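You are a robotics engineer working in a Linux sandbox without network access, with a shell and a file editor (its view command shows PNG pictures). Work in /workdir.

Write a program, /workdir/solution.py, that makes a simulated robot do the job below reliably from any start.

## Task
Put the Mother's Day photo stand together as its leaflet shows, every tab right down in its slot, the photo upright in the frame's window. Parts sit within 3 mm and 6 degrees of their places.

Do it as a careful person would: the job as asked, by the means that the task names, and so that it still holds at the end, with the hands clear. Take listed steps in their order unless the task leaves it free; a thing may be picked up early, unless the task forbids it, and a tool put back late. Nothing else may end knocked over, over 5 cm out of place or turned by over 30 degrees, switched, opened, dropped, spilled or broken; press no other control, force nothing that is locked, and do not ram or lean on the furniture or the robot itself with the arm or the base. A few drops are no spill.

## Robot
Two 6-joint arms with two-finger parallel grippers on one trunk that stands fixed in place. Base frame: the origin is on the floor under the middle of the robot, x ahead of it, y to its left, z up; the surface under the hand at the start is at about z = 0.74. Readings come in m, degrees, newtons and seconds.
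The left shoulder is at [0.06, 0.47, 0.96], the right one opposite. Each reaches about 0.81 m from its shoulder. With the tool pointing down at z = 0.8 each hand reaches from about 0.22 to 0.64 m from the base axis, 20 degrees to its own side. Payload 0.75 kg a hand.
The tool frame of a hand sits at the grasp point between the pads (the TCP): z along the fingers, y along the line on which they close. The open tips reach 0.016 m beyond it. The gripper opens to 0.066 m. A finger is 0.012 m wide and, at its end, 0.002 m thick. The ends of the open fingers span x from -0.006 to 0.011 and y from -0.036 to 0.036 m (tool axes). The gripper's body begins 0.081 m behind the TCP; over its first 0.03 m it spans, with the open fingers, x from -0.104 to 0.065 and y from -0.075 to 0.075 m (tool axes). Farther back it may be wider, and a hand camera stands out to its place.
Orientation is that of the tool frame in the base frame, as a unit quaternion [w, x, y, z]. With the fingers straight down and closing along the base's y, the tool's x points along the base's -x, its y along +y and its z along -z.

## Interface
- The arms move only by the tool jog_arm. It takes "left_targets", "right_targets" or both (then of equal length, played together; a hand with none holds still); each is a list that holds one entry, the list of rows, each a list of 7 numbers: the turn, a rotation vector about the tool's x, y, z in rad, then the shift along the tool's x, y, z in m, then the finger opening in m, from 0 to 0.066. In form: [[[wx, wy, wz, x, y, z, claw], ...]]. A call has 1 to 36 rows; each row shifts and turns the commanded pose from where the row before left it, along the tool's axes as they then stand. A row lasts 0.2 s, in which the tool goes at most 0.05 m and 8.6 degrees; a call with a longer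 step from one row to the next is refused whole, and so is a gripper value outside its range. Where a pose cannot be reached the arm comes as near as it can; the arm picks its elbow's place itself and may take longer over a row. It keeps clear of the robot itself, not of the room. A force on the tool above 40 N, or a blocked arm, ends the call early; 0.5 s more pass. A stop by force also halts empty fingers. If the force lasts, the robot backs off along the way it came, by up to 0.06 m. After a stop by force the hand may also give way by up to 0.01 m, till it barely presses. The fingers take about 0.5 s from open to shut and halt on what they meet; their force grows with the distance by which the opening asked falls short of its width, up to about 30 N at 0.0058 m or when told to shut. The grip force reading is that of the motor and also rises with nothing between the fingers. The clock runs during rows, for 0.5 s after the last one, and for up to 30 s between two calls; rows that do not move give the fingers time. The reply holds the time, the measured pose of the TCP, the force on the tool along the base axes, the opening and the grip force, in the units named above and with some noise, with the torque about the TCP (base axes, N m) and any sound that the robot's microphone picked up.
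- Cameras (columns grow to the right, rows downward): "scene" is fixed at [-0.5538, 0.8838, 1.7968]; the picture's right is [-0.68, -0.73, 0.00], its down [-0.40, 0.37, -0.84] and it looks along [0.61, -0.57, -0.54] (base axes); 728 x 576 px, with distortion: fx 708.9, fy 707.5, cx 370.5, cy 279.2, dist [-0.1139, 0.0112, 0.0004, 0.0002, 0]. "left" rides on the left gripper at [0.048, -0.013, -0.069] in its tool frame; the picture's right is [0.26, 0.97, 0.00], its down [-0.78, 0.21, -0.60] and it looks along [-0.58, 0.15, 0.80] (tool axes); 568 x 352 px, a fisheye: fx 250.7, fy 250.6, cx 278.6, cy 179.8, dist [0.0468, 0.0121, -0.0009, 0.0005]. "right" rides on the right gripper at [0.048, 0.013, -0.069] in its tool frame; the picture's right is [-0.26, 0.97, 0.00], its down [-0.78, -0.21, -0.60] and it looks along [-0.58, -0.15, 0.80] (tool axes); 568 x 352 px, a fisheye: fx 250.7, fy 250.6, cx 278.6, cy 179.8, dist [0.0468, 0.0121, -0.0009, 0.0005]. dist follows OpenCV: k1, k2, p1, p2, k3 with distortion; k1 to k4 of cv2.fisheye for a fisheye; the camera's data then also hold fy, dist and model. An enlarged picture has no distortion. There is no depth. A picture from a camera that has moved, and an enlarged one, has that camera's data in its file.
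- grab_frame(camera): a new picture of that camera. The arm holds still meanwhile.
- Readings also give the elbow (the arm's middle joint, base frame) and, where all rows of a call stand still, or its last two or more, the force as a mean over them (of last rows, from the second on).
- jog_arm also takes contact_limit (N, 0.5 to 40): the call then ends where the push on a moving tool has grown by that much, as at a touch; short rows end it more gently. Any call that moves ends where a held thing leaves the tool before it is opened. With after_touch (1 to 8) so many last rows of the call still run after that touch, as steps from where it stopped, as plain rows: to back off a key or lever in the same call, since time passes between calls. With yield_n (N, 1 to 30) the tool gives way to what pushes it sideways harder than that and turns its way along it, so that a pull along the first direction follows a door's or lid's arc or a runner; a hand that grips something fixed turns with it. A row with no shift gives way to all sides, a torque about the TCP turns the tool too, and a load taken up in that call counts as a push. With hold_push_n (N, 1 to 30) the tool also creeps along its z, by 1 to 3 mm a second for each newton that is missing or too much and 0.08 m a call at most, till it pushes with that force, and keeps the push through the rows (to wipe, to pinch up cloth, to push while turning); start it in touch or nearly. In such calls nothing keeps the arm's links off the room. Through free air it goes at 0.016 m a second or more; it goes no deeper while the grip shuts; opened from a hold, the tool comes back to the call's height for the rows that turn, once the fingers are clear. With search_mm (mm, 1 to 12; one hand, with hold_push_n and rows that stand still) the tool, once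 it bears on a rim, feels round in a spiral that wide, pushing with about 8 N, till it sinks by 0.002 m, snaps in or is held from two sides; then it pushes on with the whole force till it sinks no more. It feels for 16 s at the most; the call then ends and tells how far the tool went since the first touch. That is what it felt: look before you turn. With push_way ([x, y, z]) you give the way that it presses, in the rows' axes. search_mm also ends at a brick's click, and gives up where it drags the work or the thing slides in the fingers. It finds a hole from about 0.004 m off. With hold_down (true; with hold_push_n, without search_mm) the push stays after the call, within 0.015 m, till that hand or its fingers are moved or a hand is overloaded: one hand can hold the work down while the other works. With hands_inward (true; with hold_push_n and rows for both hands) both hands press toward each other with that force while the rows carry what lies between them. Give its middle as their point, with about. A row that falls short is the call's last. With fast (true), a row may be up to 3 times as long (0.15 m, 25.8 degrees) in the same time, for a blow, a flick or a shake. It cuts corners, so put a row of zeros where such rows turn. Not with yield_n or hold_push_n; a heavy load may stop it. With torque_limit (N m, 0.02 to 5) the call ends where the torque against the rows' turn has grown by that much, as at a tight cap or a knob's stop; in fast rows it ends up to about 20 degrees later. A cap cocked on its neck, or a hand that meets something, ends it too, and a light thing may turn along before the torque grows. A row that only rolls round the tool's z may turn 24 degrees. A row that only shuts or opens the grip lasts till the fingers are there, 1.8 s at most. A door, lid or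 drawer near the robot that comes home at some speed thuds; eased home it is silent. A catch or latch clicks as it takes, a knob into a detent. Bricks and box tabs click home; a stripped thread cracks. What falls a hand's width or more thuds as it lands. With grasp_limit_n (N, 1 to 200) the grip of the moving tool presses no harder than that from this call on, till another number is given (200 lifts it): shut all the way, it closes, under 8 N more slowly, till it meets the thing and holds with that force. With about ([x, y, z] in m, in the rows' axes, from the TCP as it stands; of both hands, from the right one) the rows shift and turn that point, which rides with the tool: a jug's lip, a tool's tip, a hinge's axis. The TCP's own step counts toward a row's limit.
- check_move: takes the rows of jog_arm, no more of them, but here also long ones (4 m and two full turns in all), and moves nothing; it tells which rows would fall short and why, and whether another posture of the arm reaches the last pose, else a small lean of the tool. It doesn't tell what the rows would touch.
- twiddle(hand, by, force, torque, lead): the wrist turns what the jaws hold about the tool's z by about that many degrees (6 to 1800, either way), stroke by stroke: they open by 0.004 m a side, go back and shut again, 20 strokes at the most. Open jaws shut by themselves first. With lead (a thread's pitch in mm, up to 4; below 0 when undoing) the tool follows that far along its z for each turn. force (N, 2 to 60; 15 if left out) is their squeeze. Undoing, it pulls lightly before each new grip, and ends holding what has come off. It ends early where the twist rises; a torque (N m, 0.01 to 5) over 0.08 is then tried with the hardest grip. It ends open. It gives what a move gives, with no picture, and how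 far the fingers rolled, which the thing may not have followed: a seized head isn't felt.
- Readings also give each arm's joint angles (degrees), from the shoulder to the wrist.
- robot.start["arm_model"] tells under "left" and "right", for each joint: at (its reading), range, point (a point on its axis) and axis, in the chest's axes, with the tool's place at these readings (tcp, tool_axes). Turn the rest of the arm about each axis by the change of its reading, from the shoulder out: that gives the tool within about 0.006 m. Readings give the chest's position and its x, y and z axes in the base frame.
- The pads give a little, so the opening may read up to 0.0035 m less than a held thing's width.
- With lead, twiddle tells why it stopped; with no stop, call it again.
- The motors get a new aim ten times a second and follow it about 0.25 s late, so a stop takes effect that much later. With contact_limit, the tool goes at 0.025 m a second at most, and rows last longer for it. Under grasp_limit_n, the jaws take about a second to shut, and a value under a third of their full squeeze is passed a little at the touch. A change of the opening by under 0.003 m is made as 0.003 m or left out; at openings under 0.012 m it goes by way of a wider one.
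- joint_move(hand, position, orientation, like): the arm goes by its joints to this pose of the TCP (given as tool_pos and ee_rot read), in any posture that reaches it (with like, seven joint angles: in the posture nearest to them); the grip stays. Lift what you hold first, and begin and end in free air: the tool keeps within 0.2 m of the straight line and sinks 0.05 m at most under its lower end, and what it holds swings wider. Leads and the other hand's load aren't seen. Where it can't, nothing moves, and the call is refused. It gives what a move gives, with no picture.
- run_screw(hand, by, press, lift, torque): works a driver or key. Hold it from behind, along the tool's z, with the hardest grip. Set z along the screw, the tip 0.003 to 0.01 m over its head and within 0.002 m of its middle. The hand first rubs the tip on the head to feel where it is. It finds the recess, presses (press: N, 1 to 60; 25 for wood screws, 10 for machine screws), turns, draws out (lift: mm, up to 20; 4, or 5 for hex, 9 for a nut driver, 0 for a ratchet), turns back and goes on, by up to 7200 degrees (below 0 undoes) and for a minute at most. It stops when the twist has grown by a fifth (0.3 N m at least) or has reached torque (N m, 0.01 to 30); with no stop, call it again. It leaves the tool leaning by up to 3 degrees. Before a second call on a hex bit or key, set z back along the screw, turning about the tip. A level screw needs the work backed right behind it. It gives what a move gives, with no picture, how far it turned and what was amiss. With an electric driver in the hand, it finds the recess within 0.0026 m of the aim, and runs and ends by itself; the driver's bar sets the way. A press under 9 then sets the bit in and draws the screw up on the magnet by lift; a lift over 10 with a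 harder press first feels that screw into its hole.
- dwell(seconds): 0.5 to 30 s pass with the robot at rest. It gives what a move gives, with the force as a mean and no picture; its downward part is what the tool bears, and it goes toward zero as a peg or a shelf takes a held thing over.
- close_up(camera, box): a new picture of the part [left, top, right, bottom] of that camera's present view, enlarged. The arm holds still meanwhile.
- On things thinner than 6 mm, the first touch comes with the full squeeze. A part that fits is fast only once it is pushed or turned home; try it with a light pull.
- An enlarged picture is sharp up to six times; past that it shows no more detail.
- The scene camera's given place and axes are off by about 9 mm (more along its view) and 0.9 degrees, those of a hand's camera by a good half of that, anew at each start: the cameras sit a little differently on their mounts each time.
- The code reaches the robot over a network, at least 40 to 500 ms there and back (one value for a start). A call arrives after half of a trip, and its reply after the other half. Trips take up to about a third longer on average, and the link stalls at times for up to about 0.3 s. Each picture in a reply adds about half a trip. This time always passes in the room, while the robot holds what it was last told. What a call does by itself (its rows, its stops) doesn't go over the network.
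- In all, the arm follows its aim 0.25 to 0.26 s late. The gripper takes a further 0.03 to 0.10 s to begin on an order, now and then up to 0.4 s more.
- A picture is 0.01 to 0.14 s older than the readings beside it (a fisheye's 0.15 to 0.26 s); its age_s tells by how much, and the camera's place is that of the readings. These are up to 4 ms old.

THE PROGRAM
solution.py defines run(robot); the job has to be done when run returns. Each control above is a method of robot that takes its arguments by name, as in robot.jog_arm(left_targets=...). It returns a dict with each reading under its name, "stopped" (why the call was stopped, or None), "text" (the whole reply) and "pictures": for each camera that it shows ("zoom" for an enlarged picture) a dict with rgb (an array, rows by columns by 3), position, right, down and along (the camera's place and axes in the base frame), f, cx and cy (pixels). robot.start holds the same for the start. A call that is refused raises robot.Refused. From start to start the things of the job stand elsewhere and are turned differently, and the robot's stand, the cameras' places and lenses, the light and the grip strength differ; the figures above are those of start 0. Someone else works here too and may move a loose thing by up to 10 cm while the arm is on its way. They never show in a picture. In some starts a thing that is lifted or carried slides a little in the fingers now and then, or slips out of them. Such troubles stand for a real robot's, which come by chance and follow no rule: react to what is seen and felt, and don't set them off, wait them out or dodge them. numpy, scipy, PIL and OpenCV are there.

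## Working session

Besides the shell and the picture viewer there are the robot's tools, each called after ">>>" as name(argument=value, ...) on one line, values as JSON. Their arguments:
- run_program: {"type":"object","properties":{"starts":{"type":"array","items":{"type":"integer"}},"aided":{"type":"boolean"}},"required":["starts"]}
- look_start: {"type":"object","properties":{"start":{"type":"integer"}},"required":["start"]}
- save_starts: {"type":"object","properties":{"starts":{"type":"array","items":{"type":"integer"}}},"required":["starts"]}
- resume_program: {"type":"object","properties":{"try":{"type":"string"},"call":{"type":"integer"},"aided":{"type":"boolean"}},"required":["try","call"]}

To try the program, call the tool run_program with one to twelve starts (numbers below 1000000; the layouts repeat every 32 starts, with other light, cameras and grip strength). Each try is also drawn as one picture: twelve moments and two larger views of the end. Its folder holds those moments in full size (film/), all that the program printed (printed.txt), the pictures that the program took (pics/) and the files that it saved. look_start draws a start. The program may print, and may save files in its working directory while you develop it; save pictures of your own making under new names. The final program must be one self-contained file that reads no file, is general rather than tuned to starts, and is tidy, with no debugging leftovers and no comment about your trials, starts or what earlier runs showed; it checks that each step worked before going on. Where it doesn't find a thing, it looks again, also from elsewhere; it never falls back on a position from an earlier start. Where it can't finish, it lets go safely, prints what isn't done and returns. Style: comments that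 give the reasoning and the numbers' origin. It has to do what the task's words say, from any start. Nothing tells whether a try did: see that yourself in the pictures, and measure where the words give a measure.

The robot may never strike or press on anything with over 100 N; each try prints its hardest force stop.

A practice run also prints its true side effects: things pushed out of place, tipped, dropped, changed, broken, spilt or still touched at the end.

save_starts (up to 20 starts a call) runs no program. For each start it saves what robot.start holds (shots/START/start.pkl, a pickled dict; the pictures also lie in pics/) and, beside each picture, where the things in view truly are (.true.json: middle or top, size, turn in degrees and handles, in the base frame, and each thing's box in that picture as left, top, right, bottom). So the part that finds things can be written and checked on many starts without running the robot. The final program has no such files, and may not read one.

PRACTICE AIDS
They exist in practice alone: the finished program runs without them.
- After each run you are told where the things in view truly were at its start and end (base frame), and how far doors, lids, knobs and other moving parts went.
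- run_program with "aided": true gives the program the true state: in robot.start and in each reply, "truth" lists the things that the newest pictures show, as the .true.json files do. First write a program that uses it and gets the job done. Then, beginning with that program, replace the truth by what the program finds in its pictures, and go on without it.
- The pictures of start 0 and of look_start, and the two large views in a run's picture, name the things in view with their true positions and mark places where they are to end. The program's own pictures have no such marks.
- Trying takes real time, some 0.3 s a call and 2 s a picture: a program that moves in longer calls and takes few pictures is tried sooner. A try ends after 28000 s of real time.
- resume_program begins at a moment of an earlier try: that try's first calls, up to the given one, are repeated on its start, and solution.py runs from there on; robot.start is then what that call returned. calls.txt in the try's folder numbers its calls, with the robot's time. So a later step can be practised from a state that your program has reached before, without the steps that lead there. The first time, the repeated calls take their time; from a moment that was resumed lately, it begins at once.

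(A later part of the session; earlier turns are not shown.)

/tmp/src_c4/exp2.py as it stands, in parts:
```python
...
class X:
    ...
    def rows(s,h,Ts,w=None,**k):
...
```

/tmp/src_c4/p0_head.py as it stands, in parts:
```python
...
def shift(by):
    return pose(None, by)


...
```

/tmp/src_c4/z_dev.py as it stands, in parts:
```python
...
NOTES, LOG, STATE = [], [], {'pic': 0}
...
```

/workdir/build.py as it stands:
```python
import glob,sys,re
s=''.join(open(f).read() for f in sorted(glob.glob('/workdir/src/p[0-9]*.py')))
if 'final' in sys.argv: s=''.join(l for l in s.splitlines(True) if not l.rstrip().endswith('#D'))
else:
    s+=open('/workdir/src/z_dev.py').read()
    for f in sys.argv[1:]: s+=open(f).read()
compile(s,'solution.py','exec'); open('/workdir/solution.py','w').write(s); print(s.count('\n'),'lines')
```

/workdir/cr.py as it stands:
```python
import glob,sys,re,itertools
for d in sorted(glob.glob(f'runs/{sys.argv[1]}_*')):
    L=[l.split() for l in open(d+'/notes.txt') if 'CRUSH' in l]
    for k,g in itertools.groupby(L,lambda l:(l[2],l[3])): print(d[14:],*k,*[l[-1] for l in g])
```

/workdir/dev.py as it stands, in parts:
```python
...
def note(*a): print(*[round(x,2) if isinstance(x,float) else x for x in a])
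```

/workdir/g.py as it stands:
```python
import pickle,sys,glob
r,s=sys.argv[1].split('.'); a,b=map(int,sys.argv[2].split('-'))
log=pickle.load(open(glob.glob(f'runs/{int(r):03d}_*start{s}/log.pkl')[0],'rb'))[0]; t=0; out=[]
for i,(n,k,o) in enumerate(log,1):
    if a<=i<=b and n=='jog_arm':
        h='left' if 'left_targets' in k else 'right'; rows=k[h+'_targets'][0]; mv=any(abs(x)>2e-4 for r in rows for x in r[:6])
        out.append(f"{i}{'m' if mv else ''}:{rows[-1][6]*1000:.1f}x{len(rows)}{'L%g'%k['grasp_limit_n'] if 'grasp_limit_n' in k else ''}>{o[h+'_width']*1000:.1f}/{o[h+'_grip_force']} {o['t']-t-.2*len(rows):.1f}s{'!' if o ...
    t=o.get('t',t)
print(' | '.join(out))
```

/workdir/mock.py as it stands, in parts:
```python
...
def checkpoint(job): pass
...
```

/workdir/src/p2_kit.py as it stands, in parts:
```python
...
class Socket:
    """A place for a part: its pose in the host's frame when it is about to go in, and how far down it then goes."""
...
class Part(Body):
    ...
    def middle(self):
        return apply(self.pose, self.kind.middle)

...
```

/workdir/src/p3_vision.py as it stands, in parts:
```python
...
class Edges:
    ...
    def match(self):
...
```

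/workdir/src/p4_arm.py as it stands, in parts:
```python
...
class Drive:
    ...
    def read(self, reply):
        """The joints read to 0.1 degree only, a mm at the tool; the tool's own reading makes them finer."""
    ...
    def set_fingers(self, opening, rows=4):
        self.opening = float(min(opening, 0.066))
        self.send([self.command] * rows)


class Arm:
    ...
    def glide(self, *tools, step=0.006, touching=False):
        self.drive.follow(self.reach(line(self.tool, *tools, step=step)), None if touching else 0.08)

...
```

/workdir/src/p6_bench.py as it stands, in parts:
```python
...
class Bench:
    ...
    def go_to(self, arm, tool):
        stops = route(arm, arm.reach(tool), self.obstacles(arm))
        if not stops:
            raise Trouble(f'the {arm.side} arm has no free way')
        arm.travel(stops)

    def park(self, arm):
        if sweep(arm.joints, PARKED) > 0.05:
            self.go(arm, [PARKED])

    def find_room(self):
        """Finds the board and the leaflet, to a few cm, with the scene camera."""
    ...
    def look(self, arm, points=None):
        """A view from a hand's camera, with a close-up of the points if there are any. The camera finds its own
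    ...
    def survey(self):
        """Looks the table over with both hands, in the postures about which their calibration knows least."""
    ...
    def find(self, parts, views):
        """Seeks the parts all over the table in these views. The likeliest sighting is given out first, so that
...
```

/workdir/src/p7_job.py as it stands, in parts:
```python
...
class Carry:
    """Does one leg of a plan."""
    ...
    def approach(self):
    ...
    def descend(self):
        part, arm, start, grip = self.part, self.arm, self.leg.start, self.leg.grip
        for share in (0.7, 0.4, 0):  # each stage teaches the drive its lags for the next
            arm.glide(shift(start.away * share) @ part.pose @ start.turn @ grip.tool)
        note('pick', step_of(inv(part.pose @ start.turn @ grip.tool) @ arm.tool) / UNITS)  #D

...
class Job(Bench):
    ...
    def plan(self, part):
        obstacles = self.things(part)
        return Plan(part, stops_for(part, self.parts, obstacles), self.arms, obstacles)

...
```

```bash
cd /workdir && ls runs | grep -E '^024'; python3 cr.py 024 | cut -c1-260 | head -24
```

```text
024_start0
024_start13
024_start32
024_start56
024_start57
024_start7
0 S18.9 tall 2.1>18.9/0.1 1.8>19.2/0.9 2.1>19.2/0.5 2.1>19.2/0.1 2.1>19.2/0.0 2.1>19.2/0.0 2.1>19.2/0.1 2.1>19.2/0.1 2.1>19.2/0.0 2.1>19.2/0.0 p80:0.1,p83:19.2/0.0
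0 S18.5 second 1.1>18.6/0.4! 1.4>18.6/0.0! 1.4>18.6/0.3 1.8>18.6/0.3 1.8>18.6/0.2 1.8>18.6/0.1 1.8>18.6/0.5 1.8>18.6/0.2 1.8>18.6/0.1 1.8>18.6/0.0 p115:0.1,p119:18.6/0.1
0 S19.3 first 2.7>17.9/1.7 2.7>17.6/1.5 2.7>17.6/1.5 2.4>17.9/1.7 2.7>17.6/2.0 2.7>17.9/1.9 2.7>17.6/1.5 2.7>17.9/1.4 2.7>17.6/0.9 2.7>17.6/0.9 p152:1.3,p156:17.6/1.3
13 S18.5 tall 1.2>18.6/1.2! 1.5>17.4/2.3! 1.2>18.6/1.0 1.5>18.3/0.1! 1.2>18.3/0.1 1.2>18.3/0.0 1.2>18.3/0.1 1.5>18.6/0.4 1.5>18.6/0.5 1.5>18.6/0.3 p79:0.0,p82:18.6/0.1
13 S19.3 second 2.6>17.4/1.5 2.6>17.7/1.7 2.6>17.4/1.2 2.3>17.4/0.9 2.6>17.4/1.3 2.6>17.4/1.6 2.6>17.7/1.7 2.6>20.3/0.0 3.5>17.7/1.4 2.6>17.4/1.6 p114:1.5,p117:17.4/1.8
13 S18.9 first 1.5>18.6/1.1 1.7>18.8/1.0 2.0>17.4/1.9 2.3>17.4/2.0 2.6>18.6/0.7! 1.7>18.8/0.5 2.0>17.4/1.2 2.3>17.4/1.8 2.3>18.6/1.2! 1.7>18.8/0.6! p148:1.0,p152:18.8/0.7
32 S18.5 tall 2.1>18.2/0.4! 1.3>18.7/1.0! 1.8>19.0/0.1 1.8>19.0/0.1 1.8>19.0/0.0 1.8>19.0/0.0 1.8>19.0/0.1 1.8>19.0/0.0 1.8>19.0/0.1 1.8>19.0/0.1 p82:0.2,p85:19.0/0.0
32 S19.3 second 1.8>19.0/0.6 2.1>19.2/0.8 2.4>17.4/1.4 2.4>17.7/0.8 2.6>17.7/1.2 2.6>17.7/1.4 2.6>17.4/1.2 2.6>17.4/0.9 2.6>17.7/0.7 2.6>17.7/1.7 p117:1.2,p121:17.4/0.7
32 S18.9 first 1.6>18.7/1.1! 1.6>18.7/0.1! 1.3>18.5/0.4 1.6>18.7/0.8 1.8>18.7/0.2 1.3>18.5/0.2 2.4>19.2/0.0 2.6>18.7/0.0 1.8>18.7/0.1 1.6>18.7/0.3 p155:0.0,p159:18.7/0.4
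56 S18.5 tall 1.9>18.7/0.0! 1.8>18.7/0.1 1.8>18.9/0.2 1.8>18.9/0.1 1.8>18.9/0.0 1.8>18.9/0.1 1.8>18.9/0.2 1.9>18.9/0.1 1.9>18.9/0.2 1.9>18.9/0.2 p78:0.1,p81:18.9/0.3
56 S19.3 second 1.9>19.2/0.7 2.1>17.5/1.0 3.5>17.7/0.5 2.6>17.7/1.7 2.4>17.7/0.8 2.6>17.7/0.4 2.4>17.7/0.8 2.4>17.5/1.1 2.4>17.7/1.0 2.6>17.7/1.1 p112:1.5,p116:17.7/1.1
56 S18.9 first 1.6>18.7/0.1! 1.8>18.9/0.1 1.8>18.9/0.0 1.9>19.0/0.3 1.9>19.0/0.2 1.9>19.0/0.5 2.1>19.0/0.1 2.1>19.0/0.1 2.1>19.0/0.1 2.1>19.0/0.1 p149:0.2,p152:19.0/0.2
57 S18.5 tall 2.0>18.3/0.3! 1.2>18.6/0.8! 1.5>18.6/0.5 1.7>17.1/1.6 2.0>18.3/0.6! 1.2>18.6/0.6! 1.5>18.6/0.9 1.7>17.1/1.2 1.2>18.3/0.3! 1.2>18.6/0.7! p78:1.3,p81:18.6/0.9
57 S19.3 second 2.6>20.3/0.1 3.5>20.3/0.1 3.5>17.4/1.1 2.6>20.3/0.0 3.5>20.6/0.0 3.5>17.4/1.4 2.6>20.3/0.2 3.5>17.4/1.4 2.6>17.7/1.7 2.6>17.4/1.3 p113:1.6,p116:17.4/1.4
57 S18.9 first 1.5>18.6/0.7! 1.7>18.8/0.4 2.0>19.1/0.6 2.0>17.4/1.8 2.6>18.6/1.1! 1.7>18.8/0.9! 2.0>19.1/0.6 2.0>17.1/0.9 2.3>17.4/1.7 2.3>18.6/1.3! p148:0.3,p151:18.6/0.8
7 S18.9 tall 2.0>19.1/0.3 2.3>17.1/1.4 2.0>17.1/1.4 2.0>19.4/0.1 2.3>18.6/0.5 1.5>18.8/0.2 1.7>18.8/0.1 2.0>18.6/0.1 1.5>18.6/0.5 1.7>18.8/0.5 p81:0.2,p84:18.6/0.1
7 S18.5 second 1.7>16.5/3.2! 1.2>18.6/0.9 1.5>17.7/1.4! 1.7>17.7/1.9! 1.5>18.0/2.1 1.7>19.4/0.2! 2.6>17.7/1.5! 1.5>17.7/2.0! 1.7>18.6/0.0! 1.5>18.6/0.7 p115:0.3,p118:18.6/0.5
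7 S19.3 first 2.6>17.7/1.4 2.6>17.7/1.0 2.6>17.7/1.6 2.6>19.4/0.1 2.3>19.4/0.1 2.3>19.4/0.1 2.3>19.4/0.0 2.3>19.4/0.1 2.3>19.4/0.0 2.3>19.4/0.1 p150:0.1,p153:19.4/0.0
```

```bash
cd /workdir && for s in 0 2 3; do echo S$s; grep -nE "shut|PLAN (first|second|tall)|IN (first|second|tall)" runs/026_start$s/notes.txt | awk -F: '{print $2}' | tail -n +14 | cut -c1-60 | head -24 | tr '\n' ';'; echo; done
```

```text
S0
[585] shut 22.10 19.50 18.50 0.80;[587] shut 22.40 20.50 18.50 0.00;[589] shut 23.40 20.50 18.50 0.00;[591] shut 23.40 20.50 18.50 0.10;[593] shut 23.40 20.50 18.50 0.00;[595] shut 23.40 20.50 18.50 0.10;[597] shut 23.40 20.50 18.50 0.10;[599] shut 23.40 17.60 18.50 1.10;[616] IN first short rose 1;[632] PLAN second short rose 4.18 [('right', 0.0185, array([;[641] shut 22.40 17.90 18.50 1.40;[659] IN second short rose 1;[676] PLAN tall rose 0.73 [('right', 0.0185, array([-0.92,  ;[685] shut 22.70 19.20 18.50 0.50;[687] shut 22.10 19.20 18.50 0.50;[689] shut 22.10 19.20 18.50 0.70;[691] shut 22.40 20.50 18.50 0.00;[693] shut 23.40 20.50 18.50 0.10;[695] shut 23.40 20.50 18.50 0.10;[697] shut 23.40 20.50 18.50 0.10;[699] shut 23.40 20.50 18.50 0.00;[701] shut 23.40 20.50 18.50 0.00;[703] shut 23.40 20.50 18.50 0.10;[705] shut 23.40 17.60 18.50 0.90;
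S2
[580] shut 22.40 17.60 18.50 1.50;[659] PLAN first short rose 1.11 [('right', 0.0185, array([-;[667] shut 21.60 18.60 18.50 0.20;[669] shut 22.60 17.60 18.50 0.90;[687] IN first short rose 1;[704] PLAN second short rose 4.59 [('right', 0.0185, array([;[712] shut 22.40 17.60 18.50 1.10;[792] PLAN second short rose 4.03 [('right', 0.0185, array([;[801] shut 23.60 17.60 18.50 1.50;[874] PLAN second short rose 2.63 [('right', 0.0185, array([;[897] PLAN second short rose 2.95 [('right', 0.0185, array([;[905] shut 22.60 17.60 18.50 1.20;[923] IN second short rose 1;[939] PLAN tall rose 0.83 [('left', 0.0185, array([-0.71,  0;[949] shut 22.00 19.20 18.50 0.20;[951] shut 22.00 19.20 18.50 0.10;[953] shut 22.40 19.40 18.50 0.20;[955] shut 22.40 17.60 18.50 1.20;[1037] PLAN tall rose 0.81 [('left', 0.0185, array([-0.71,  ;[1048] shut 22.40 18.20 18.50 0.40;[1068] PLAN tall rose 0.80 [('left', 0.0185, array([ 0.71,  ;[1079] shut 22.40 17.60 18.50 0.90;[1100] PLAN tall rose 0.76 [('left', 0.0185, array([ 0.71,  ;[1111] shut 22.40 17.60 18.50 1.50;
S3
[479] shut 22.00 19.40 18.50 0.90;[481] shut 22.20 20.30 18.50 0.10;[483] shut 23.40 20.30 18.50 0.00;[485] shut 23.40 19.60 18.50 0.10;[487] shut 22.40 19.60 18.50 0.00;[489] shut 22.40 19.60 18.50 0.00;[491] shut 22.40 19.60 18.50 0.00;[493] shut 22.40 19.60 18.50 0.00;[495] shut 22.40 19.60 18.50 0.00;[497] shut 22.40 19.60 18.50 0.00;[499] shut 22.40 19.60 18.50 0.00;[512] PLAN first short rose 0.54 [('right', 0.0185, array([-;[521] shut 22.40 19.60 18.50 0.10;[523] shut 22.40 19.60 18.50 0.10;[525] shut 22.40 19.60 18.50 0.10;[527] shut 22.40 19.60 18.50 0.00;[529] shut 22.40 19.60 18.50 0.00;[531] shut 22.40 19.60 18.50 0.00;[533] shut 22.40 19.60 18.50 0.00;[535] shut 22.40 19.60 18.50 0.00;[537] shut 22.40 19.60 18.50 0.00;[539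] shut 22.40 19.60 18.50 0.10;[541] shut 22.40 19.60 18.50 0.00;[543] shut 22.40 19.60 18.50 0.10;
```

```bash
cd /workdir && python3 - <<'EOF'
import pickle,glob,re,collections
C=collections.Counter()
for d in sorted(glob.glob('runs/02[1246]_*')):
    for n,k,o in pickle.load(open(d+'/log.pkl','rb'))[0]:
        if n=='jog_arm':
            for l in o['text'].splitlines():
                l=re.sub(r'[-\d.]+','#',l)
                if not re.match(r'(left|right)_|chest|t:',l): C[l[:260]]+=1
for l,c in C.most_common(20): print(c,l)
EOF
python3 g.py 24.57 50-150 | sed 's/x3//g;s/x1//g'
```

```text
6806 right joints allow a turn about the tool's z of: [#, #]
1630 left joints allow a turn about the tool's z of: [#, #]
150 stopped in row # (right hand): the held thing left the tool; the commanded pose is now the measured one
50m:66.02>66.1/0.2 0.9s | 52:25.0x4>24.9/0.0 31.0s | 53m:25.0x23>24.9/0.1 0.7s | 55m:25.0x5>24.9/0.0 0.8s | 56m:25.0x7>24.9/0.0 0.7s | 57:21.6>22.0/0.0 0.6s | 58:18.5>18.3/0.3 1.1s! | 59:21.6>21.2/0.0 1.2s | 60:18.5>18.6/0.8 0.6s! | 61:21.6>21.5/0.1 1.1s | 62:18.5>18.6/0.5 0.7s | 63:21.6>21.7/0.1 0.6s | 64:18.5>17.1/1.6 0.6s | 65:21.6>22.0/0.1 0.8s | 66:18.5>18.3/0.6 0.6s! | 67:21.6>21.2/0.1 1.2s | 68:18.5>18.6/0.6 0.7s! | 69:21.6>21.5/0.0 0.6s | 70:18.5>18.6/0.9 0.6s | 71:21.6>21.7/0.1 1.2s | 72:18.5>17.1/1.2 0.6s | 73:21.6>21.2/0.0 0.8s | 74:18.5>18.3/0.3 0.6s! | 75:21.6>21.2/0.1 1.2s | 76:18.5>18.6/0.7 0.6s! | 77m:18.52>18.6/1.3 0.7s | 79m:18.51>18.6/0.8 0.8s | 82m:18.51>18.6/1.0 0.8s | 83m:18.52>18.6/0.0 0.6s | 84:25.0x2>24.4/0.1 0.7s | 85m:25.0x7>24.4/0.1 0.6s | 86:25.0x4>24.4/0.0 0.8s | 87m:25.03>24.4/0.1 0.7s | 89m:25.0x5>24.4/0.1 0.8s | 90m:25.0x7>24.4/0.1 0.7s | 91:28.0>27.5/0.0 1.0s | 92:22.4>22.6/0.1 0.8s | 93:19.3>20.3/0.1 1.2s | 94:22.4>23.5/0.0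 1.1s | 95:19.3>20.3/0.1 1.5s | 96:22.4>23.5/0.2 1.2s | 97:19.3>17.4/1.1 0.6s | 98:22.4>22.6/0.0 0.6s | 99:19.3>20.3/0.0 1.2s | 100:22.4>23.5/0.0 0.6s | 101:19.3>20.6/0.0 1.5s | 102:22.4>23.5/0.0 1.2s | 103:19.3>17.4/1.4 1.2s | 104:22.4>22.6/0.1 0.6s | 105:19.3>20.3/0.2 1.1s | 106:22.4>23.5/0.0 1.2s | 107:19.3>17.4/1.4 0.6s | 108:22.4>22.6/0.2 0.6s | 109:19.3>17.7/1.7 0.6s | 110:22.4>22.6/0.1 0.8s | 111:19.3>17.4/1.3 1.2s | 112m:19.32>17.4/1.6 0.6s | 114m:19.31>17.4/1.4 0.9s | 117m:19.31>17.4/1.1 0.9s | 118m:19.31>17.4/1.4 0.6s | 119:25.0x2>25.5/0.0 0.8s | 120m:25.0x6>25.5/0.0 0.7s | 121:23.0x4>22.6/0.0 0.9s | 122m:23.04>22.6/0.0 0.6s | 124m:23.0x5>22.6/0.0 0.9s | 125m:23.0x6>22.6/0.1 0.6s | 126:28.0>27.5/0.1 0.9s | 127:22.0>21.5/0.0 0.6s | 128:18.9>18.6/0.7 0.5s! | 129:22.0>21.7/0.1 1.2s | 130:18.9>18.8/0.4 0.6s | 131:22.0>22.0/0.0 1.2s | 132:18.9>19.1/0.6 0.6s | 133:22.0>22.0/0.1 0.6s | 134:18.9>17.4/1.8 0.6s | 135:22.0>22.6/0.0 0.8s | 136:18.9>18.6/1.1 0.5s! | 137:22.0>21.7/0.0 1.2s | 138:18.9>18.8/0.9 0.6s! | 139:22.0>22.0/0.0 0.6s | 140:18.9>19.1/0.6 0.6s | 141:22.0>22.0/0.0 1.1s | 142:18.9>17.1/0.9 0.7s | 143:22.0>22.3/0.0 0.6s | 144:18.9>17.4/1.7 0.6s | 145:22.0>22.3/0.1 0.8s | 146:18.9>18.6/1.3 0.6s! | 147m:18.92>18.6/0.3 0.6s | 149m:18.9x24>18.6/0.9 0.9s
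```

```bash
cd /workdir && cat > src/x4.py <<'EOF'

def _run(robot):
    seed = int(abs(robot.start['left_tool_pos'][0] * 1e4) + abs(robot.start['right_tool_pos'][1] * 1e4) + np.asarray(robot.start['pictures']['left']['rgb'], int).sum())
    job = Job(robot); job.find_room(); loose = [p for p in job.parts if not p.known]
    job.find(loose, job.survey()); checkpoint(job)
    MODES = ['A', 'B', 'C']
    for n, part in enumerate(loose[:1:-1]):
        if not part.known: note('MISSING', part.name); continue
        mode = MODES[(seed + n) % len(MODES)]
        part.home = Socket(MAT, part.pose); legs = job.plan(part).legs
        if not legs: continue
        c = Carry(job, part, legs[0]); d = c.arm.drive; start = legs[0].start; grip = legs[0].grip
        def fing(w, rows=1):
            try: d.set_fingers(w * MM, rows); s = ''
            except Trouble: s = '!'
            return f"{d.width*1000:.1f}" + (f"/{d.squeeze}" if d.squeeze > .25 else '') + s
        W = lambda: d.width * 1000
        try:
            part.doubted = True; c.approach()
            t0 = part.pose @ start.turn @ grip.tool; lo = dict(A=19.6, B=20.3, C=19.0)[mode]
            c.descend()
            for i in range(14):
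                if W() < 26: fing(max(27.5, W() + 3))
                fing(W() - np.floor(W() - lo - 3))
                s = [fing(W() - 1.7)]
                if mode == 'C':
                    w = W(); s += ['s' + fing(w - .6)]
                    if W() > w - .5: s += [fing(W() - 1.7)]
                else: s += [fing(W() - 1.7)]
                if W() > 17.95: s += ['s' + fing(W() - .6)]
                s += ['h' + fing(W() + .3, 4)]
                note('CRUSH', mode, part.name, '>'.join(s))
            try:
                c.arm.glide(shift(Z * .04) @ t0, step=.004); job.look(c.arm); n0 = len(LOG); f0 = d.squeeze
                c.arm.held, c.arm.hold = part, inv(t0) @ part.pose
                job.park(c.arm); d.read(robot.dwell(seconds=20)); job.look(c.arm); note('CRUSH', mode, part.name, f'p{n0}:{f0},p{len(LOG)}:{d.width*1000:.1f}/{d.squeeze}')
                job.go_to(c.arm, shift(Z * .04) @ t0); c.arm.held = None; c.arm.glide(shift(Z * .002) @ t0, step=.004)
            except Trouble: note('CRUSH', mode, part.name, 'LOST'); c.arm.held = None
            fing(start.opening / MM, 2)
            print(part.name[:4], mode, (part.middle[:2] / MM).round(), end='; ')
            c.arm.glide(shift(Z * .03) @ c.arm.tool)
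        except Trouble as t: note('TROUBLE', t)
EOF
python3 build.py src/x4.py
```

```text
2072 lines
```

>>> run_program(starts=[0,2,3,7,13,57], aided=true)

```text
start 0: the program ran to its end; ended at 738 s after 368 calls; force stops 0; side effects: none; picture: runs/028_start0/film.png
truly, at the start (base frame, m): pocket frame middle [0.587, 0.259, 0.831], turned -90.0 degrees; mounted photo middle [0.504, 0.259, 0.81], turned -90.0 degrees; heart crest middle [0.417, 0.259, 0.779], turned -90.0 degrees; sloping strut middle [0.571, -0.341, 0.799], turned -90.0 degrees; navy dress form middle [0.587, -0.241, 0.84], turned -90.0 degrees; little sun hat middle [0.399, -0.004, 0.757], turned -91.0 degrees; letter m middle [0.497, -0.206, 0.772], turned -90.0 degrees; letter o middle [0.497, -0.336, 0.773], turned -90.0 degrees; letter m middle [0.497, -0.271, 0.772], turned -90.0 degrees; matchbox planter middle [0.342, -0.16, 0.763], turned 150.0 degrees; short paper rose middle [0.538, -0.162, 0.758], turned 113.0 degrees; short paper rose middle [0.363, -0.051, 0.758], turned 59.0 degrees; tall paper rose middle [0.376, -0.331, 0.755], turned -25.0 degrees; photo stand project board middle [0.462, -0.006, 0.753], turned -90.0 degrees; slotted base middle [0.502, -0.006, 0.759], turned -90.0 degrees
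truly, at the end (base frame, m): pocket frame middle [0.587, 0.259, 0.831], turned -90.0 degrees; mounted photo middle [0.504, 0.259, 0.81], turned -90.0 degrees; heart crest middle [0.417, 0.259, 0.779], turned -90.0 degrees; sloping strut middle [0.571, -0.341, 0.799], turned -90.0 degrees; navy dress form middle [0.587, -0.241, 0.84], turned -90.0 degrees; little sun hat middle [0.399, -0.004, 0.757], turned -91.0 degrees; letter m middle [0.497, -0.206, 0.772], turned -90.0 degrees; letter o middle [0.497, -0.336, 0.773], turned -90.0 degrees; letter m middle [0.497, -0.271, 0.772], turned -90.0 degrees; matchbox planter middle [0.342, -0.16, 0.763], turned 150.0 degrees; short paper rose middle [0.539, -0.161, 0.758], turned 109.0 degrees; short paper rose middle [0.362, -0.052, 0.757], turned 55.0 degrees; tall paper rose middle [0.376, -0.331, 0.755], turned -25.0 degrees; photo stand project board middle [0.462, -0.006, 0.753], turned -90.0 degrees; slotted base middle [0.502, -0.006, 0.759], turned -90.0 degrees; photo stand leaflet middle [0.789, -0.055, 0.873], turned -84.0 degrees
tall A [-126. -326.]; seco B [  36. -156.]; firs C [-139.  -45.]; 368 calls 911 s, cpu 55

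start 2: the program ran to its end; ended at 824 s after 372 calls; force stops 0; side effects: none; picture: runs/028_start2/film.png
truly, at the start (base frame, m): pocket frame middle [0.587, 0.259, 0.831], turned -90.0 degrees; mounted photo middle [0.504, 0.259, 0.81], turned -90.0 degrees; heart crest middle [0.417, 0.259, 0.779], turned -90.0 degrees; sloping strut middle [0.571, -0.341, 0.799], turned -90.0 degrees; navy dress form middle [0.587, -0.241, 0.84], turned -90.0 degrees; little sun hat middle [0.398, -0.17, 0.757], turned 166.0 degrees; letter m middle [0.497, -0.206, 0.772], turned -90.0 degrees; letter o middle [0.497, -0.336, 0.773], turned -90.0 degrees; letter m middle [0.497, -0.271, 0.772], turned -90.0 degrees; matchbox planter middle [0.364, 0.192, 0.763], turned -125.0 degrees; short paper rose middle [0.277, -0.035, 0.749], turned 4.0 degrees; short paper rose middle [0.582, -0.374, 0.758], turned -82.0 degrees; tall paper rose middle [0.395, -0.071, 0.755], turned 171.0 degrees; slotted base middle [0.502, -0.006, 0.759], turned -90.0 degrees; photo stand project board middle [0.462, -0.006, 0.753], turned -90.0 degrees; photo stand leaflet middle [0.776, 0.064, 0.873], turned -87.0 degrees
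truly, at the end (base frame, m): pocket frame middle [0.587, 0.259, 0.831], turned -90.0 degrees; mounted photo middle [0.505, 0.259, 0.81], turned -90.0 degrees; heart crest middle [0.417, 0.259, 0.779], turned -90.0 degrees; sloping strut middle [0.571, -0.341, 0.799], turned -90.0 degrees; navy dress form middle [0.587, -0.241, 0.84], turned -90.0 degrees; little sun hat middle [0.398, -0.17, 0.757], turned 166.0 degrees; letter m middle [0.497, -0.206, 0.772], turned -90.0 degrees; letter o middle [0.497, -0.336, 0.773], turned -90.0 degrees; letter m middle [0.497, -0.271, 0.772], turned -90.0 degrees; matchbox planter middle [0.364, 0.192, 0.763], turned -125.0 degrees; short paper rose middle [0.276, -0.035, 0.749], turned 1.0 degrees; short paper rose middle [0.572, -0.375, 0.758], turned -85.0 degrees; tall paper rose middle [0.396, -0.071, 0.755], turned 172.0 degrees; photo stand project board middle [0.462, -0.006, 0.753], turned -90.0 degrees; slotted base middle [0.502, -0.006, 0.759], turned -90.0 degrees; cardboard base middle [0.635, 0.486, 0.745], turned 73.0 degrees
tall A [-106.  -64.]; seco B [  80. -368.]; firs C [-225.  -29.]; 372 calls 1164 s, cpu 53

start 3: the program ran to its end; ended at 782 s after 369 calls; force stops 0; side effects: none; picture: runs/028_start3/film.png
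truly, at the start (base frame, m): pocket frame middle [0.587, 0.259, 0.831], turned -90.0 degrees; mounted photo middle [0.504, 0.259, 0.81], turned -90.0 degrees; heart crest middle [0.417, 0.259, 0.779], turned -90.0 degrees; sloping strut middle [0.571, -0.341, 0.799], turned -90.0 degrees; navy dress form middle [0.587, -0.241, 0.84], turned -90.0 degrees; little sun hat middle [0.284, 0.183, 0.755], turned -175.0 degrees; letter m middle [0.497, -0.206, 0.772], turned -90.0 degrees; letter o middle [0.497, -0.336, 0.773], turned -90.0 degrees; letter m middle [0.497, -0.271, 0.772], turned -90.0 degrees; matchbox planter middle [0.343, -0.412, 0.752], turned -172.0 degrees; short paper rose middle [0.307, -0.031, 0.758], turned -4.0 degrees; short paper rose middle [0.368, -0.299, 0.758], turned -8.0 degrees; tall paper rose middle [0.466, -0.199, 0.755], turned -175.0 degrees; photo stand project board middle [0.462, -0.006, 0.753], turned -90.0 degrees; slotted base middle [0.502, -0.006, 0.759], turned -90.0 degrees
truly, at the end (base frame, m): pocket frame middle [0.587, 0.259, 0.831], turned -90.0 degrees; mounted photo middle [0.504, 0.259, 0.81], turned -90.0 degrees; heart crest middle [0.417, 0.259, 0.779], turned -90.0 degrees; sloping strut middle [0.571, -0.341, 0.799], turned -90.0 degrees; navy dress form middle [0.587, -0.241, 0.84], turned -90.0 degrees; little sun hat middle [0.284, 0.183, 0.755], turned -175.0 degrees; letter m middle [0.497, -0.206, 0.772], turned -90.0 degrees; letter o middle [0.497, -0.336, 0.773], turned -90.0 degrees; letter m middle [0.497, -0.271, 0.772], turned -90.0 degrees; matchbox planter middle [0.343, -0.412, 0.752], turned -172.0 degrees; short paper rose middle [0.307, -0.031, 0.758], turned -4.0 degrees;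 short paper rose middle [0.367, -0.296, 0.758], turned -16.0 degrees; tall paper rose middle [0.467, -0.201, 0.756], turned -173.0 degrees; photo stand project board middle [0.462, -0.006, 0.753], turned -90.0 degrees; slotted base middle [0.502, -0.006, 0.759], turned -90.0 degrees; cardboard base middle [0.662, 0.506, 0.745], turned 100.0 degrees
tall C [ -36. -193.]; seco A [-133. -289.]; firs B [-195.  -25.]; 369 calls 1012 s, cpu 54

start 7: the program ran to its end; ended at 703 s after 361 calls; force stops 0; side effects: none; picture: runs/028_start7/film.png
truly, at the start (base frame, m): pocket frame middle [0.537, 0.209, 0.831], turned -90.0 degrees; mounted photo middle [0.454, 0.209, 0.81], turned -90.0 degrees; heart crest middle [0.367, 0.209, 0.779], turned -90.0 degrees; sloping strut middle [0.521, -0.391, 0.799], turned -90.0 degrees; navy dress form middle [0.537, -0.291, 0.84], turned -90.0 degrees; little sun hat middle [0.335, -0.196, 0.757], turned -158.0 degrees; letter m middle [0.447, -0.256, 0.772], turned -90.0 degrees; letter o middle [0.447, -0.386, 0.773], turned -90.0 degrees; letter m middle [0.447, -0.321, 0.772], turned -90.0 degrees; matchbox planter middle [0.289, -0.118, 0.763], turned 47.0 degrees; short paper rose middle [0.337, -0.43, 0.758], turned -89.0 degrees; short paper rose middle [0.312, -0.287, 0.758], turned 121.0 degrees; tall paper rose middle [0.319, -0.34, 0.755], turned -31.0 degrees; photo stand project board middle [0.412, -0.056, 0.753], turned -90.0 degrees; slotted base middle [0.452, -0.056, 0.759], turned -90.0 degrees
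truly, at the end (base frame, m): pocket frame middle [0.537, 0.209, 0.831], turned -90.0 degrees; mounted photo middle [0.454, 0.209, 0.81], turned -90.0 degrees; heart crest middle [0.367, 0.209, 0.779], turned -90.0 degrees; sloping strut middle [0.521, -0.391, 0.799], turned -90.0 degrees; navy dress form middle [0.537, -0.291, 0.84], turned -90.0 degrees; little sun hat middle [0.335, -0.196, 0.757], turned -158.0 degrees; letter m middle [0.447, -0.256, 0.772], turned -90.0 degrees; letter o middle [0.447, -0.386, 0.773], turned -90.0 degrees; letter m middle [0.447, -0.321, 0.772], turned -90.0 degrees; matchbox planter middle [0.289, -0.118, 0.763], turned 47.0 degrees; short paper rose middle [0.337, -0.431, 0.758], turned -93.0 degrees; short paper rose middle [0.312, -0.288, 0.758], turned 125.0 degrees; tall paper rose middle [0.32, -0.34, 0.756], turned -32.0 degrees; photo stand project board middle [0.412, -0.056, 0.753], turned -90.0 degrees; slotted base middle [0.452, -0.056, 0.759], turned -90.0 degrees; cardboard base middle [0.606, 0.465, 0.745], turned 90.0 degrees
tall C [-133. -284.]; seco A [-114. -374.]; firs B [-140. -231.]; 361 calls 954 s, cpu 53

start 13: the program ran to its end; ended at 667 s after 362 calls; force stops 0; side effects: none; picture: runs/028_start13/film.png
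truly, at the start (base frame, m): pocket frame middle [0.587, 0.259, 0.831], turned -90.0 degrees; mounted photo middle [0.504, 0.259, 0.81], turned -90.0 degrees; heart crest middle [0.417, 0.259, 0.779], turned -90.0 degrees; sloping strut middle [0.571, -0.341, 0.799], turned -90.0 degrees; navy dress form middle [0.587, -0.241, 0.84], turned -90.0 degrees; little sun hat middle [0.284, -0.156, 0.755], turned 104.0 degrees; letter m middle [0.497, -0.206, 0.772], turned -90.0 degrees; letter o middle [0.497, -0.336, 0.773], turned -90.0 degrees; letter m middle [0.497, -0.271, 0.772], turned -90.0 degrees; matchbox planter middle [0.366, 0.199, 0.763], turned 179.0 degrees; short paper rose middle [0.45, -0.374, 0.758], turned -89.0 degrees; short paper rose middle [0.471, -0.168, 0.758], turned -179.0 degrees; tall paper rose middle [0.386, -0.348, 0.755], turned 29.0 degrees; photo stand project board middle [0.462, -0.006, 0.753], turned -90.0 degrees; slotted base middle [0.502, -0.006, 0.759], turned -90.0 degrees; photo stand leaflet middle [0.767, 0.015, 0.873], turned -91.0 degrees
truly, at the end (base frame, m): pocket frame middle [0.587, 0.259, 0.831], turned -90.0 degrees; mounted photo middle [0.504, 0.259, 0.81], turned -90.0 degrees; heart crest middle [0.417, 0.259, 0.779], turned -90.0 degrees; sloping strut middle [0.571, -0.341, 0.799], turned -90.0 degrees; navy dress form middle [0.587, -0.241, 0.84], turned -90.0 degrees; little sun hat middle [0.284, -0.156, 0.755], turned 104.0 degrees; letter m middle [0.497, -0.206, 0.772], turned -90.0 degrees; letter o middle [0.497, -0.336, 0.773], turned -90.0 degrees; letter m middle [0.497, -0.271, 0.772], turned -90.0 degrees; matchbox planter middle [0.366, 0.199, 0.763], turned 179.0 degrees; short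 paper rose middle [0.45, -0.374, 0.758], turned -89.0 degrees; short paper rose middle [0.471, -0.168, 0.758], turned -178.0 degrees; tall paper rose middle [0.387, -0.347, 0.755], turned 27.0 degrees; photo stand project board middle [0.462, -0.006, 0.753], turned -90.0 degrees; slotted base middle [0.502, -0.006, 0.759], turned -90.0 degrees; photo stand leaflet middle [0.767, 0.015, 0.873], turned -91.0 degrees
tall A [-116. -341.]; seco B [ -52. -368.]; firs C [ -31. -162.]; 362 calls 805 s, cpu 50

start 57: the program ran to its end; ended at 673 s after 359 calls; force stops 0; side effects: stand rose1 broken; picture: runs/028_start57/film.png
truly, at the start (base frame, m): pocket frame middle [0.587, 0.259, 0.831], turned -90.0 degrees; mounted photo middle [0.504, 0.259, 0.81], turned -90.0 degrees; heart crest middle [0.417, 0.259, 0.779], turned -90.0 degrees; sloping strut middle [0.571, -0.341, 0.799], turned -90.0 degrees; navy dress form middle [0.587, -0.241, 0.84], turned -90.0 degrees; little sun hat middle [0.34, 0.142, 0.757], turned -117.0 degrees; letter m middle [0.497, -0.206, 0.772], turned -90.0 degrees; letter o middle [0.497, -0.336, 0.773], turned -90.0 degrees; letter m middle [0.497, -0.271, 0.772], turned -90.0 degrees; matchbox planter middle [0.405, 0.069, 0.763], turned -139.0 degrees; short paper rose middle [0.316, -0.142, 0.758], turned -28.0 degrees; short paper rose middle [0.314, -0.292, 0.758], turned 95.0 degrees; tall paper rose middle [0.451, -0.208, 0.755], turned 1.0 degrees; photo stand project board middle [0.462, -0.006, 0.753], turned -90.0 degrees; slotted base middle [0.502, -0.006, 0.759], turned -90.0 degrees
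truly, at the end (base frame, m): pocket frame middle [0.587, 0.259, 0.831], turned -90.0 degrees; mounted photo middle [0.504, 0.259, 0.81], turned -90.0 degrees; sloping strut middle [0.571, -0.341, 0.799], turned -90.0 degrees; navy dress form middle [0.587, -0.241, 0.84], turned -90.0 degrees; little sun hat middle [0.34, 0.142, 0.757], turned -117.0 degrees; letter m middle [0.497, -0.206, 0.772], turned -90.0 degrees; letter o middle [0.497, -0.336, 0.773], turned -90.0 degrees; letter m middle [0.497, -0.271, 0.772], turned -90.0 degrees; matchbox planter middle [0.405, 0.069, 0.763], turned -139.0 degrees; short paper rose middle [0.315, -0.141, 0.758], turned -26.0 degrees; short paper rose middle [0.312, -0.292, 0.758], turned 96.0 degrees; tall paper rose middle [0.451, -0.208, 0.755], turned 1.0 degrees; photo stand project board middle [0.462, -0.006, 0.753], turned -90.0 degrees; slotted base middle [0.502, -0.006, 0.759], turned -90.0 degrees; cardboard base middle [0.585, 0.493, 0.745], turned 98.0 degrees
tall B [ -51. -202.]; seco C [-187. -136.]; firs A [-188. -286.]; 359 calls 831 s, cpu 53
```

```bash
cd /workdir && python3 cr.py 028 | awk '{printf "%s %s %s ",$1,$2,$3; for(i=4;i<=8;i++) printf "%s  ",$i; print $NF}'; echo; python3 cr.py 028 | grep '^57' | sed 's/>h[0-9./]*//g'; python3 cr.py 028 | grep -o '!' | wc -l
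```

```text
0 A tall 23.0>23.0>s23.0>h23.0  23.0>23.0>s23.0>h23.0  23.0>23.0>s23.0>h23.0  23.0>23.0>s23.0>h23.0  23.0>23.0>s23.0>h23.0  p146:0.1,p149:23.0/0.1
0 B second 24.0>24.0>s24.0>h24.0  24.0>24.0>s24.0>h24.0  24.0>24.0>s24.0>h24.0  24.0>24.0>s24.0>h24.0  24.0/0.3>24.0>s24.0>h24.0  p244:0.1,p248:24.0/0.0
0 C first 22.1>s22.1>22.1>s22.1>h22.1  22.1>s22.1>22.1>s22.1>h22.1  22.1>s22.1>22.1>s22.1>h22.1  22.1>s22.1>22.1>s22.1>h22.1  22.1>s22.1>22.1>s22.1>h22.1  p359:0.0,p363:22.1/0.1
13 A tall 20.0/0.5>17.4/1.1!>h17.4/1.2  23.5>23.5>s23.5>h23.5  23.5>23.5>s23.5>h23.5  23.5>23.5>s23.5>h23.5  23.5>23.5>s23.5>h23.5  p142:0.1,p145:23.5/0.0
13 B second 23.5>23.5>s23.5>h23.5  23.5>23.5>s23.5>h23.5  23.5>23.5>s23.5>h23.5  23.5>23.5>s23.5>h23.5  23.5>23.5>s23.5>h23.5  p241:0.0,p244:23.5/0.0
13 C first 22.6>s22.6>22.6>s22.6>h22.6  22.6>s22.6>22.6>s22.6>h22.6  22.6>s22.6>22.6>s22.6>h22.6  22.6>s22.6>22.6>s22.6>h22.6  22.6>s22.6>22.6>s22.6>h22.6  p353:0.0,p357:22.6/0.1
2 A tall 23.0>23.0>s23.0>h23.0  23.0>23.0>s23.0>h23.0  23.0>23.0>s23.0>h23.0  23.0>23.0>s23.0>h23.0  23.0>23.0>s23.0>h23.0  p146:0.1,p150:23.0/0.1
2 B second 24.4>24.4>s24.4>h24.4  24.4>24.4>s24.4>h24.4  24.4>24.4>s24.4>h24.4  24.4>24.4>s24.4>h24.4  24.4>24.4>s24.4>h24.4  p249:0.0,p252:24.0/0.0
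2 C first 22.2>s22.2>22.2>s22.2>h22.2  22.0>s22.0>22.0>s22.0>h22.0  22.2>s22.2>22.4>s22.4>h22.4  22.8>s22.8>22.8>s22.8>h22.8  22.4>s22.4>22.4>s22.4>h22.4  p363:0.1,p367:22.4/0.1
3 C tall 22.4>s22.4>22.4>s22.4>h22.4  22.8>s22.8>22.8>s22.8>h22.8  22.4>s22.4>22.4>s22.4>h22.4  22.2>s22.2>22.2>s22.2>h22.2  22.8>s22.8>22.8>s22.8>h22.8  p161:0.1,p165:22.0/0.1
3 A second 23.0>23.0>s23.0>h23.0  23.0>23.0>s23.0>h23.0  23.0>23.0>s23.0>h23.0  23.0>23.0>s23.0>h23.0  23.0>23.0>s23.0>h23.0  p262:0.1,p265:23.0/0.0
3 B first 23.9>23.9>s23.9>h23.9  23.9>23.9>s23.9>h23.9  23.9>23.9>s23.9>h23.9  23.9>23.9>s23.9>h23.9  23.9>23.9>s23.9>h23.9  p360:0.0,p364:23.9/0.1
57 B tall 24.1>24.1>s24.1>h24.1  24.1>24.1>s24.1>h24.1  24.1>24.1>s24.1>h24.1  24.1>24.1>s24.1>h24.1  24.1>24.1>s24.1>h24.1  p142:0.0,p145:24.1/0.2
57 C second 22.0>s22.0>22.0>s22.0>h22.0  22.0>s22.0>22.0>s22.0>h22.0  22.0>s22.0>22.0>s22.0>h22.0  22.0>s22.0>22.0>s22.0>h22.0  22.0>s22.0>22.0>s22.0>h22.0  p254:0.0,p257:22.0/0.1
57 A first 20.3/0.5>18.8>s18.8>h18.8  22.9>22.9>s22.9>h22.9  22.9>22.9>s22.9>h22.9  22.9>22.9>s22.9>h22.9  22.9>22.9>s22.9>h22.9  p352:0.0,p355:22.9/0.1
7 C tall 22.0>s22.0>22.0>s22.0>h22.0  22.0>s22.0>22.0>s22.0>h22.0  22.0>s22.0>22.0>s22.0>h22.0  22.0>s22.0>22.0>s22.0>h22.0  22.0>s22.0>22.0>s22.0>h22.0  p159:0.0,p162:22.0/0.0
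7 A second 20.0>17.7/1.4!>h17.7/1.1  20.6>20.6>s20.6>h20.6  20.6>20.6>s20.6>h20.6  20.6>20.6>s20.6>h20.6  20.6>20.6>s20.6>h20.6  p256:0.0,p259:20.6/0.0
7 B first 20.6>20.6>s20.6>h20.6  20.6>20.6>s20.6>h20.6  20.6>20.6>s20.6>h20.6  20.6>20.6>s20.6>h20.6  20.6>20.6>s20.6>h20.6  p354:0.1,p357:20.6/0.2

57 B tall 24.1>24.1>s24.1 24.1>24.1>s24.1 24.1>24.1>s24.1 24.1>24.1>s24.1 24.1>24.1>s24.1 24.1>24.1>s24.1 24.1>24.1>s24.1 24.1>24.1>s24.1 24.1>24.1>s24.1 24.1>24.1>s24.1 24.1>24.1>s24.1 24.1>24.1>s24.1 24.1>24.1>s24.1 24.1>24.1>s24.1 p142:0.0,p145:24.1/0.2
57 C second 22.0>s22.0>22.0>s22.0 22.0>s22.0>22.0>s22.0 22.0>s22.0>22.0>s22.0 22.0>s22.0>22.0>s22.0 22.0>s22.0>22.0>s22.0 22.0>s22.0>22.0>s22.0 22.0>s22.0>22.0>s22.0 22.0>s22.0>22.0>s22.0 22.0>s22.0>22.0>s22.0 22.0>s22.0>22.0>s22.0 22.0>s22.0>22.0>s22.0 22.0>s22.0>22.0>s22.0 22.0>s22.0>22.0>s22.0 22.0>s22.0>22.0>s22.0 p254:0.0,p257:22.0/0.1
57 A first 20.3/0.5>18.8>s18.8 22.9>22.9>s22.9 22.9>22.9>s22.9 22.9>22.9>s22.9 22.9>22.9>s22.9 22.9>22.9>s22.9 22.9>22.9>s22.9 22.9>22.9>s22.9 22.9>22.9>s22.9 22.9>22.9>s22.9 22.9>22.9>s22.9 22.9>22.9>s22.9 22.9>22.9>s22.9 22.9>22.9>s22.9 p352:0.0,p355:22.9/0.1
2
```

```bash
cd /workdir && cat > g3.py <<'EOF'
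import pickle,sys,glob,collections
for d in sorted(glob.glob('runs/026_*')):
    log=pickle.load(open(d+'/log.pkl','rb'))[0]; w={'left':66,'right':66}; A={'left':66,'right':66}; out=[]; on=False
    for i,(n,k,o) in enumerate(log,1):
        if n=='jog_arm':
            h='left' if 'left_targets' in k else 'right'; rows=k[h+'_targets'][0]
            a=rows[-1][6]*1000; W=o[h+'_width']*1000; f=o[h+'_grip_force']
            sp=lambda a: any(abs(a-x)<.01 for x in (16,19,49.5))
            if sp(a) and not sp(A[h]): out.append(f"\n  {w[h]:.1f} ask{a:g}:"); cnt=0
            if sp(a): 
                cnt+=1
                if cnt<5: out.append(f"{W:.1f}/{f:g}")
            if sp(A[h]) and not sp(a): out.append(f"..{w[h]:.1f} open{a:g}>{W:.1f}")
            w[h]=W; A[h]=a
    print(d[5:],*out)
EOF
python3 g3.py; python3 g.py 28.57 258-282; python3 g.py 28.7 165-185; python3 g.py 28.13 55-68
```

```text
026_start0 
  15.4 ask19: 19.2/0.1 19.2/0.1 19.2/0 19.2/0.1 ..19.2 open0>5.1 
  5.1 ask19: 19.2/0.1 19.2/0.1 19.2/0 19.2/0 
  33.6 ask16: 17.9/11.9 17.9/11.9 17.9/12.3 17.9/12.4 ..17.9 open34>33.9 ..19.2 open36>36.2 
  35.8 ask19: 23.0/20.3 23.0/20.1 23.0/20.5 23.0/20.9 ..23.0 open37>37.1
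026_start13 
  15.1 ask19: 19.1/0 19.1/0 19.1/0 19.1/0.1 ..19.1 open0>5.2 
  5.2 ask19: 19.1/0 19.1/0.1 19.1/0.1 19.1/0.1 
  33.6 ask16: 18.0/11.5 18.0/10.9 18.0/11 18.0/11 ..18.0 open34>34.2
026_start2 
  15.2 ask19: 19.2/0.1 19.2/0 19.2/0 19.2/0.1 ..19.2 open0>5.2 
  5.2 ask19: 19.2/0 19.2/0.1 19.2/0 19.2/0 
  33.6 ask16: 18.4/10.9 18.4/10.7 18.4/10.2 18.4/11.2 ..18.4 open34>33.6 ..19.2 open36>36.2 
  35.8 ask19: 23.2/14.5 23.2/14.6 23.2/14.5 23.2/14 ..23.2 open37>37.2
026_start21 
  29.9 ask16: 18.2/14 18.2/14 18.2/14 18.2/13.8 ..18.2 open34>34.0 
  15.2 ask19: 19.1/0.1 19.1/0.1 19.1/0.1 19.1/0 ..19.1 open0>5.1 
  5.1 ask19: 19.1/0.1 19.1/0 19.1/0.1 19.1/0 
  33.6 ask16: 18.4/13.4 18.4/14 18.4/12.8 18.4/13.9 ..18.4 open34>34.5 ..19.1 open36>36.1 
  35.9 ask19: 23.0/19.1 23.0/18.8 23.0/19 23.0/19.5 ..23.0 open33>33.1
026_start3 
  15.2 ask19: 19.2/0.2 19.2/0 19.2/0.1 19.2/0.1 ..19.2 open0>5.1 
  5.1 ask19: 19.2/0.2 19.2/0 19.2/0.1 19.2/0 ..19.2 open34>34.0 
  34.0 ask16: 18.8/14.4 18.8/14.7 18.8/14.4 18.8/14.1 ..18.8 open34>33.8 
  65.7 ask49.5: 53.6/19.8 53.6/20.3 53.6/20.3 53.6/20.3 ..53.6 open66>65.9
026_start4 
  15.3 ask19: 19.2/0 19.2/0 19.2/0.1 19.2/0.1 ..19.2 open0>5.1 
  5.1 ask19: 19.2/0 19.2/0 19.2/0 19.2/0.1 ..19.2 open30>30.0 
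  30.0 ask16: 18.0/12.6 18.0/12.9 18.0/12.6 18.0/13.3 ..18.0 open34>33.9 
  35.7 ask19: 23.1/19.8 23.1/19.4 23.1/19.2 23.1/19 ..23.1 open33>33.0
026_start7
026_start9
258m:22.3x32>22.0/0.1 0.9s | 259m:22.3x11>22.0/0.1 0.6s | 260:31.5x2>31.0/0.3 0.9s | 261m:31.5x7>31.0/0.0 0.6s | 262:31.5x4>31.0/0.0 0.9s | 263m:31.5x14>31.0/0.1 0.6s | 265m:31.5x4>31.0/0.1 0.9s | 266m:31.5x4>31.0/0.0 0.6s | 267m:31.5x4>31.0/0.1 0.7s | 268:23.0x1>22.9/0.1 0.8s | 269:21.2x1>20.3/0.5 1.2s | 270:18.6x1>18.8/0.0 1.3s | 271:18.2x1>18.8/0.2 0.6s | 272:19.1x4>18.8/0.0 0.6s | 273:27.5x1>27.8/0.0 0.9s | 274:22.8x1>22.9/0.1 0.6s | 275:21.2x1>22.9/0.1 0.6s | 276:21.2x1>22.9/0.0 0.6s | 277:22.3x1>22.9/0.0 0.6s | 278:23.2x4>22.9/0.1 0.7s | 279:27.5x1>27.8/0.1 0.8s | 280:22.8x1>22.9/0.0 0.6s | 281:21.2x1>22.9/0.2 0.6s | 282:21.2x1>22.9/0.0 0.7s
165:31.5x2>31.0/0.2 0.9s | 166m:31.5x7>31.0/0.1 0.7s | 167:31.5x4>31.0/0.0 1.0s | 168m:31.5x13>31.0/0.1 0.7s | 170m:31.5x4>31.0/0.1 1.0s | 171m:31.5x4>31.0/0.0 0.8s | 172m:31.5x5>31.0/0.0 0.7s | 173:23.0x1>22.9/0.0 0.7s | 174:21.2x1>20.0/0.0 1.2s | 175:18.3x1>17.7/1.4 1.6s! | 176:18.0x4>17.7/1.1 0.7s | 177:27.5x1>27.5/0.1 0.9s | 178:23.5x1>23.5/0.0 0.7s | 179:21.8x1>20.6/0.0 0.9s | 180:18.9x1>20.6/0.0 0.9s | 181:20.0x1>20.6/0.1 0.7s | 182:20.9x4>20.6/0.0 0.7s | 183:27.5x1>27.5/0.0 0.7s | 184:23.5x1>23.5/0.1 0.9s | 185:21.8x1>20.6/0.1 1.2s
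56m:27.5x4>28.1/0.1 0.8s | 57m:27.5x4>28.1/0.1 0.6s | 58m:27.5x5>28.1/0.1 0.7s | 59:23.1x1>22.9/0.0 0.6s | 60:21.2x1>20.0/0.5 1.1s | 61:18.3x1>17.4/1.1 1.3s! | 62:17.7x4>17.4/1.2 0.6s | 63:27.5x1>27.5/0.1 0.8s | 64:23.5x1>23.5/0.1 0.8s | 65:21.8x1>23.5/0.0 0.6s | 66:21.8x1>23.5/0.0 0.7s | 67:22.9x1>23.5/0.0 0.6s | 68:23.8x4>23.5/0.0 0.6s
```

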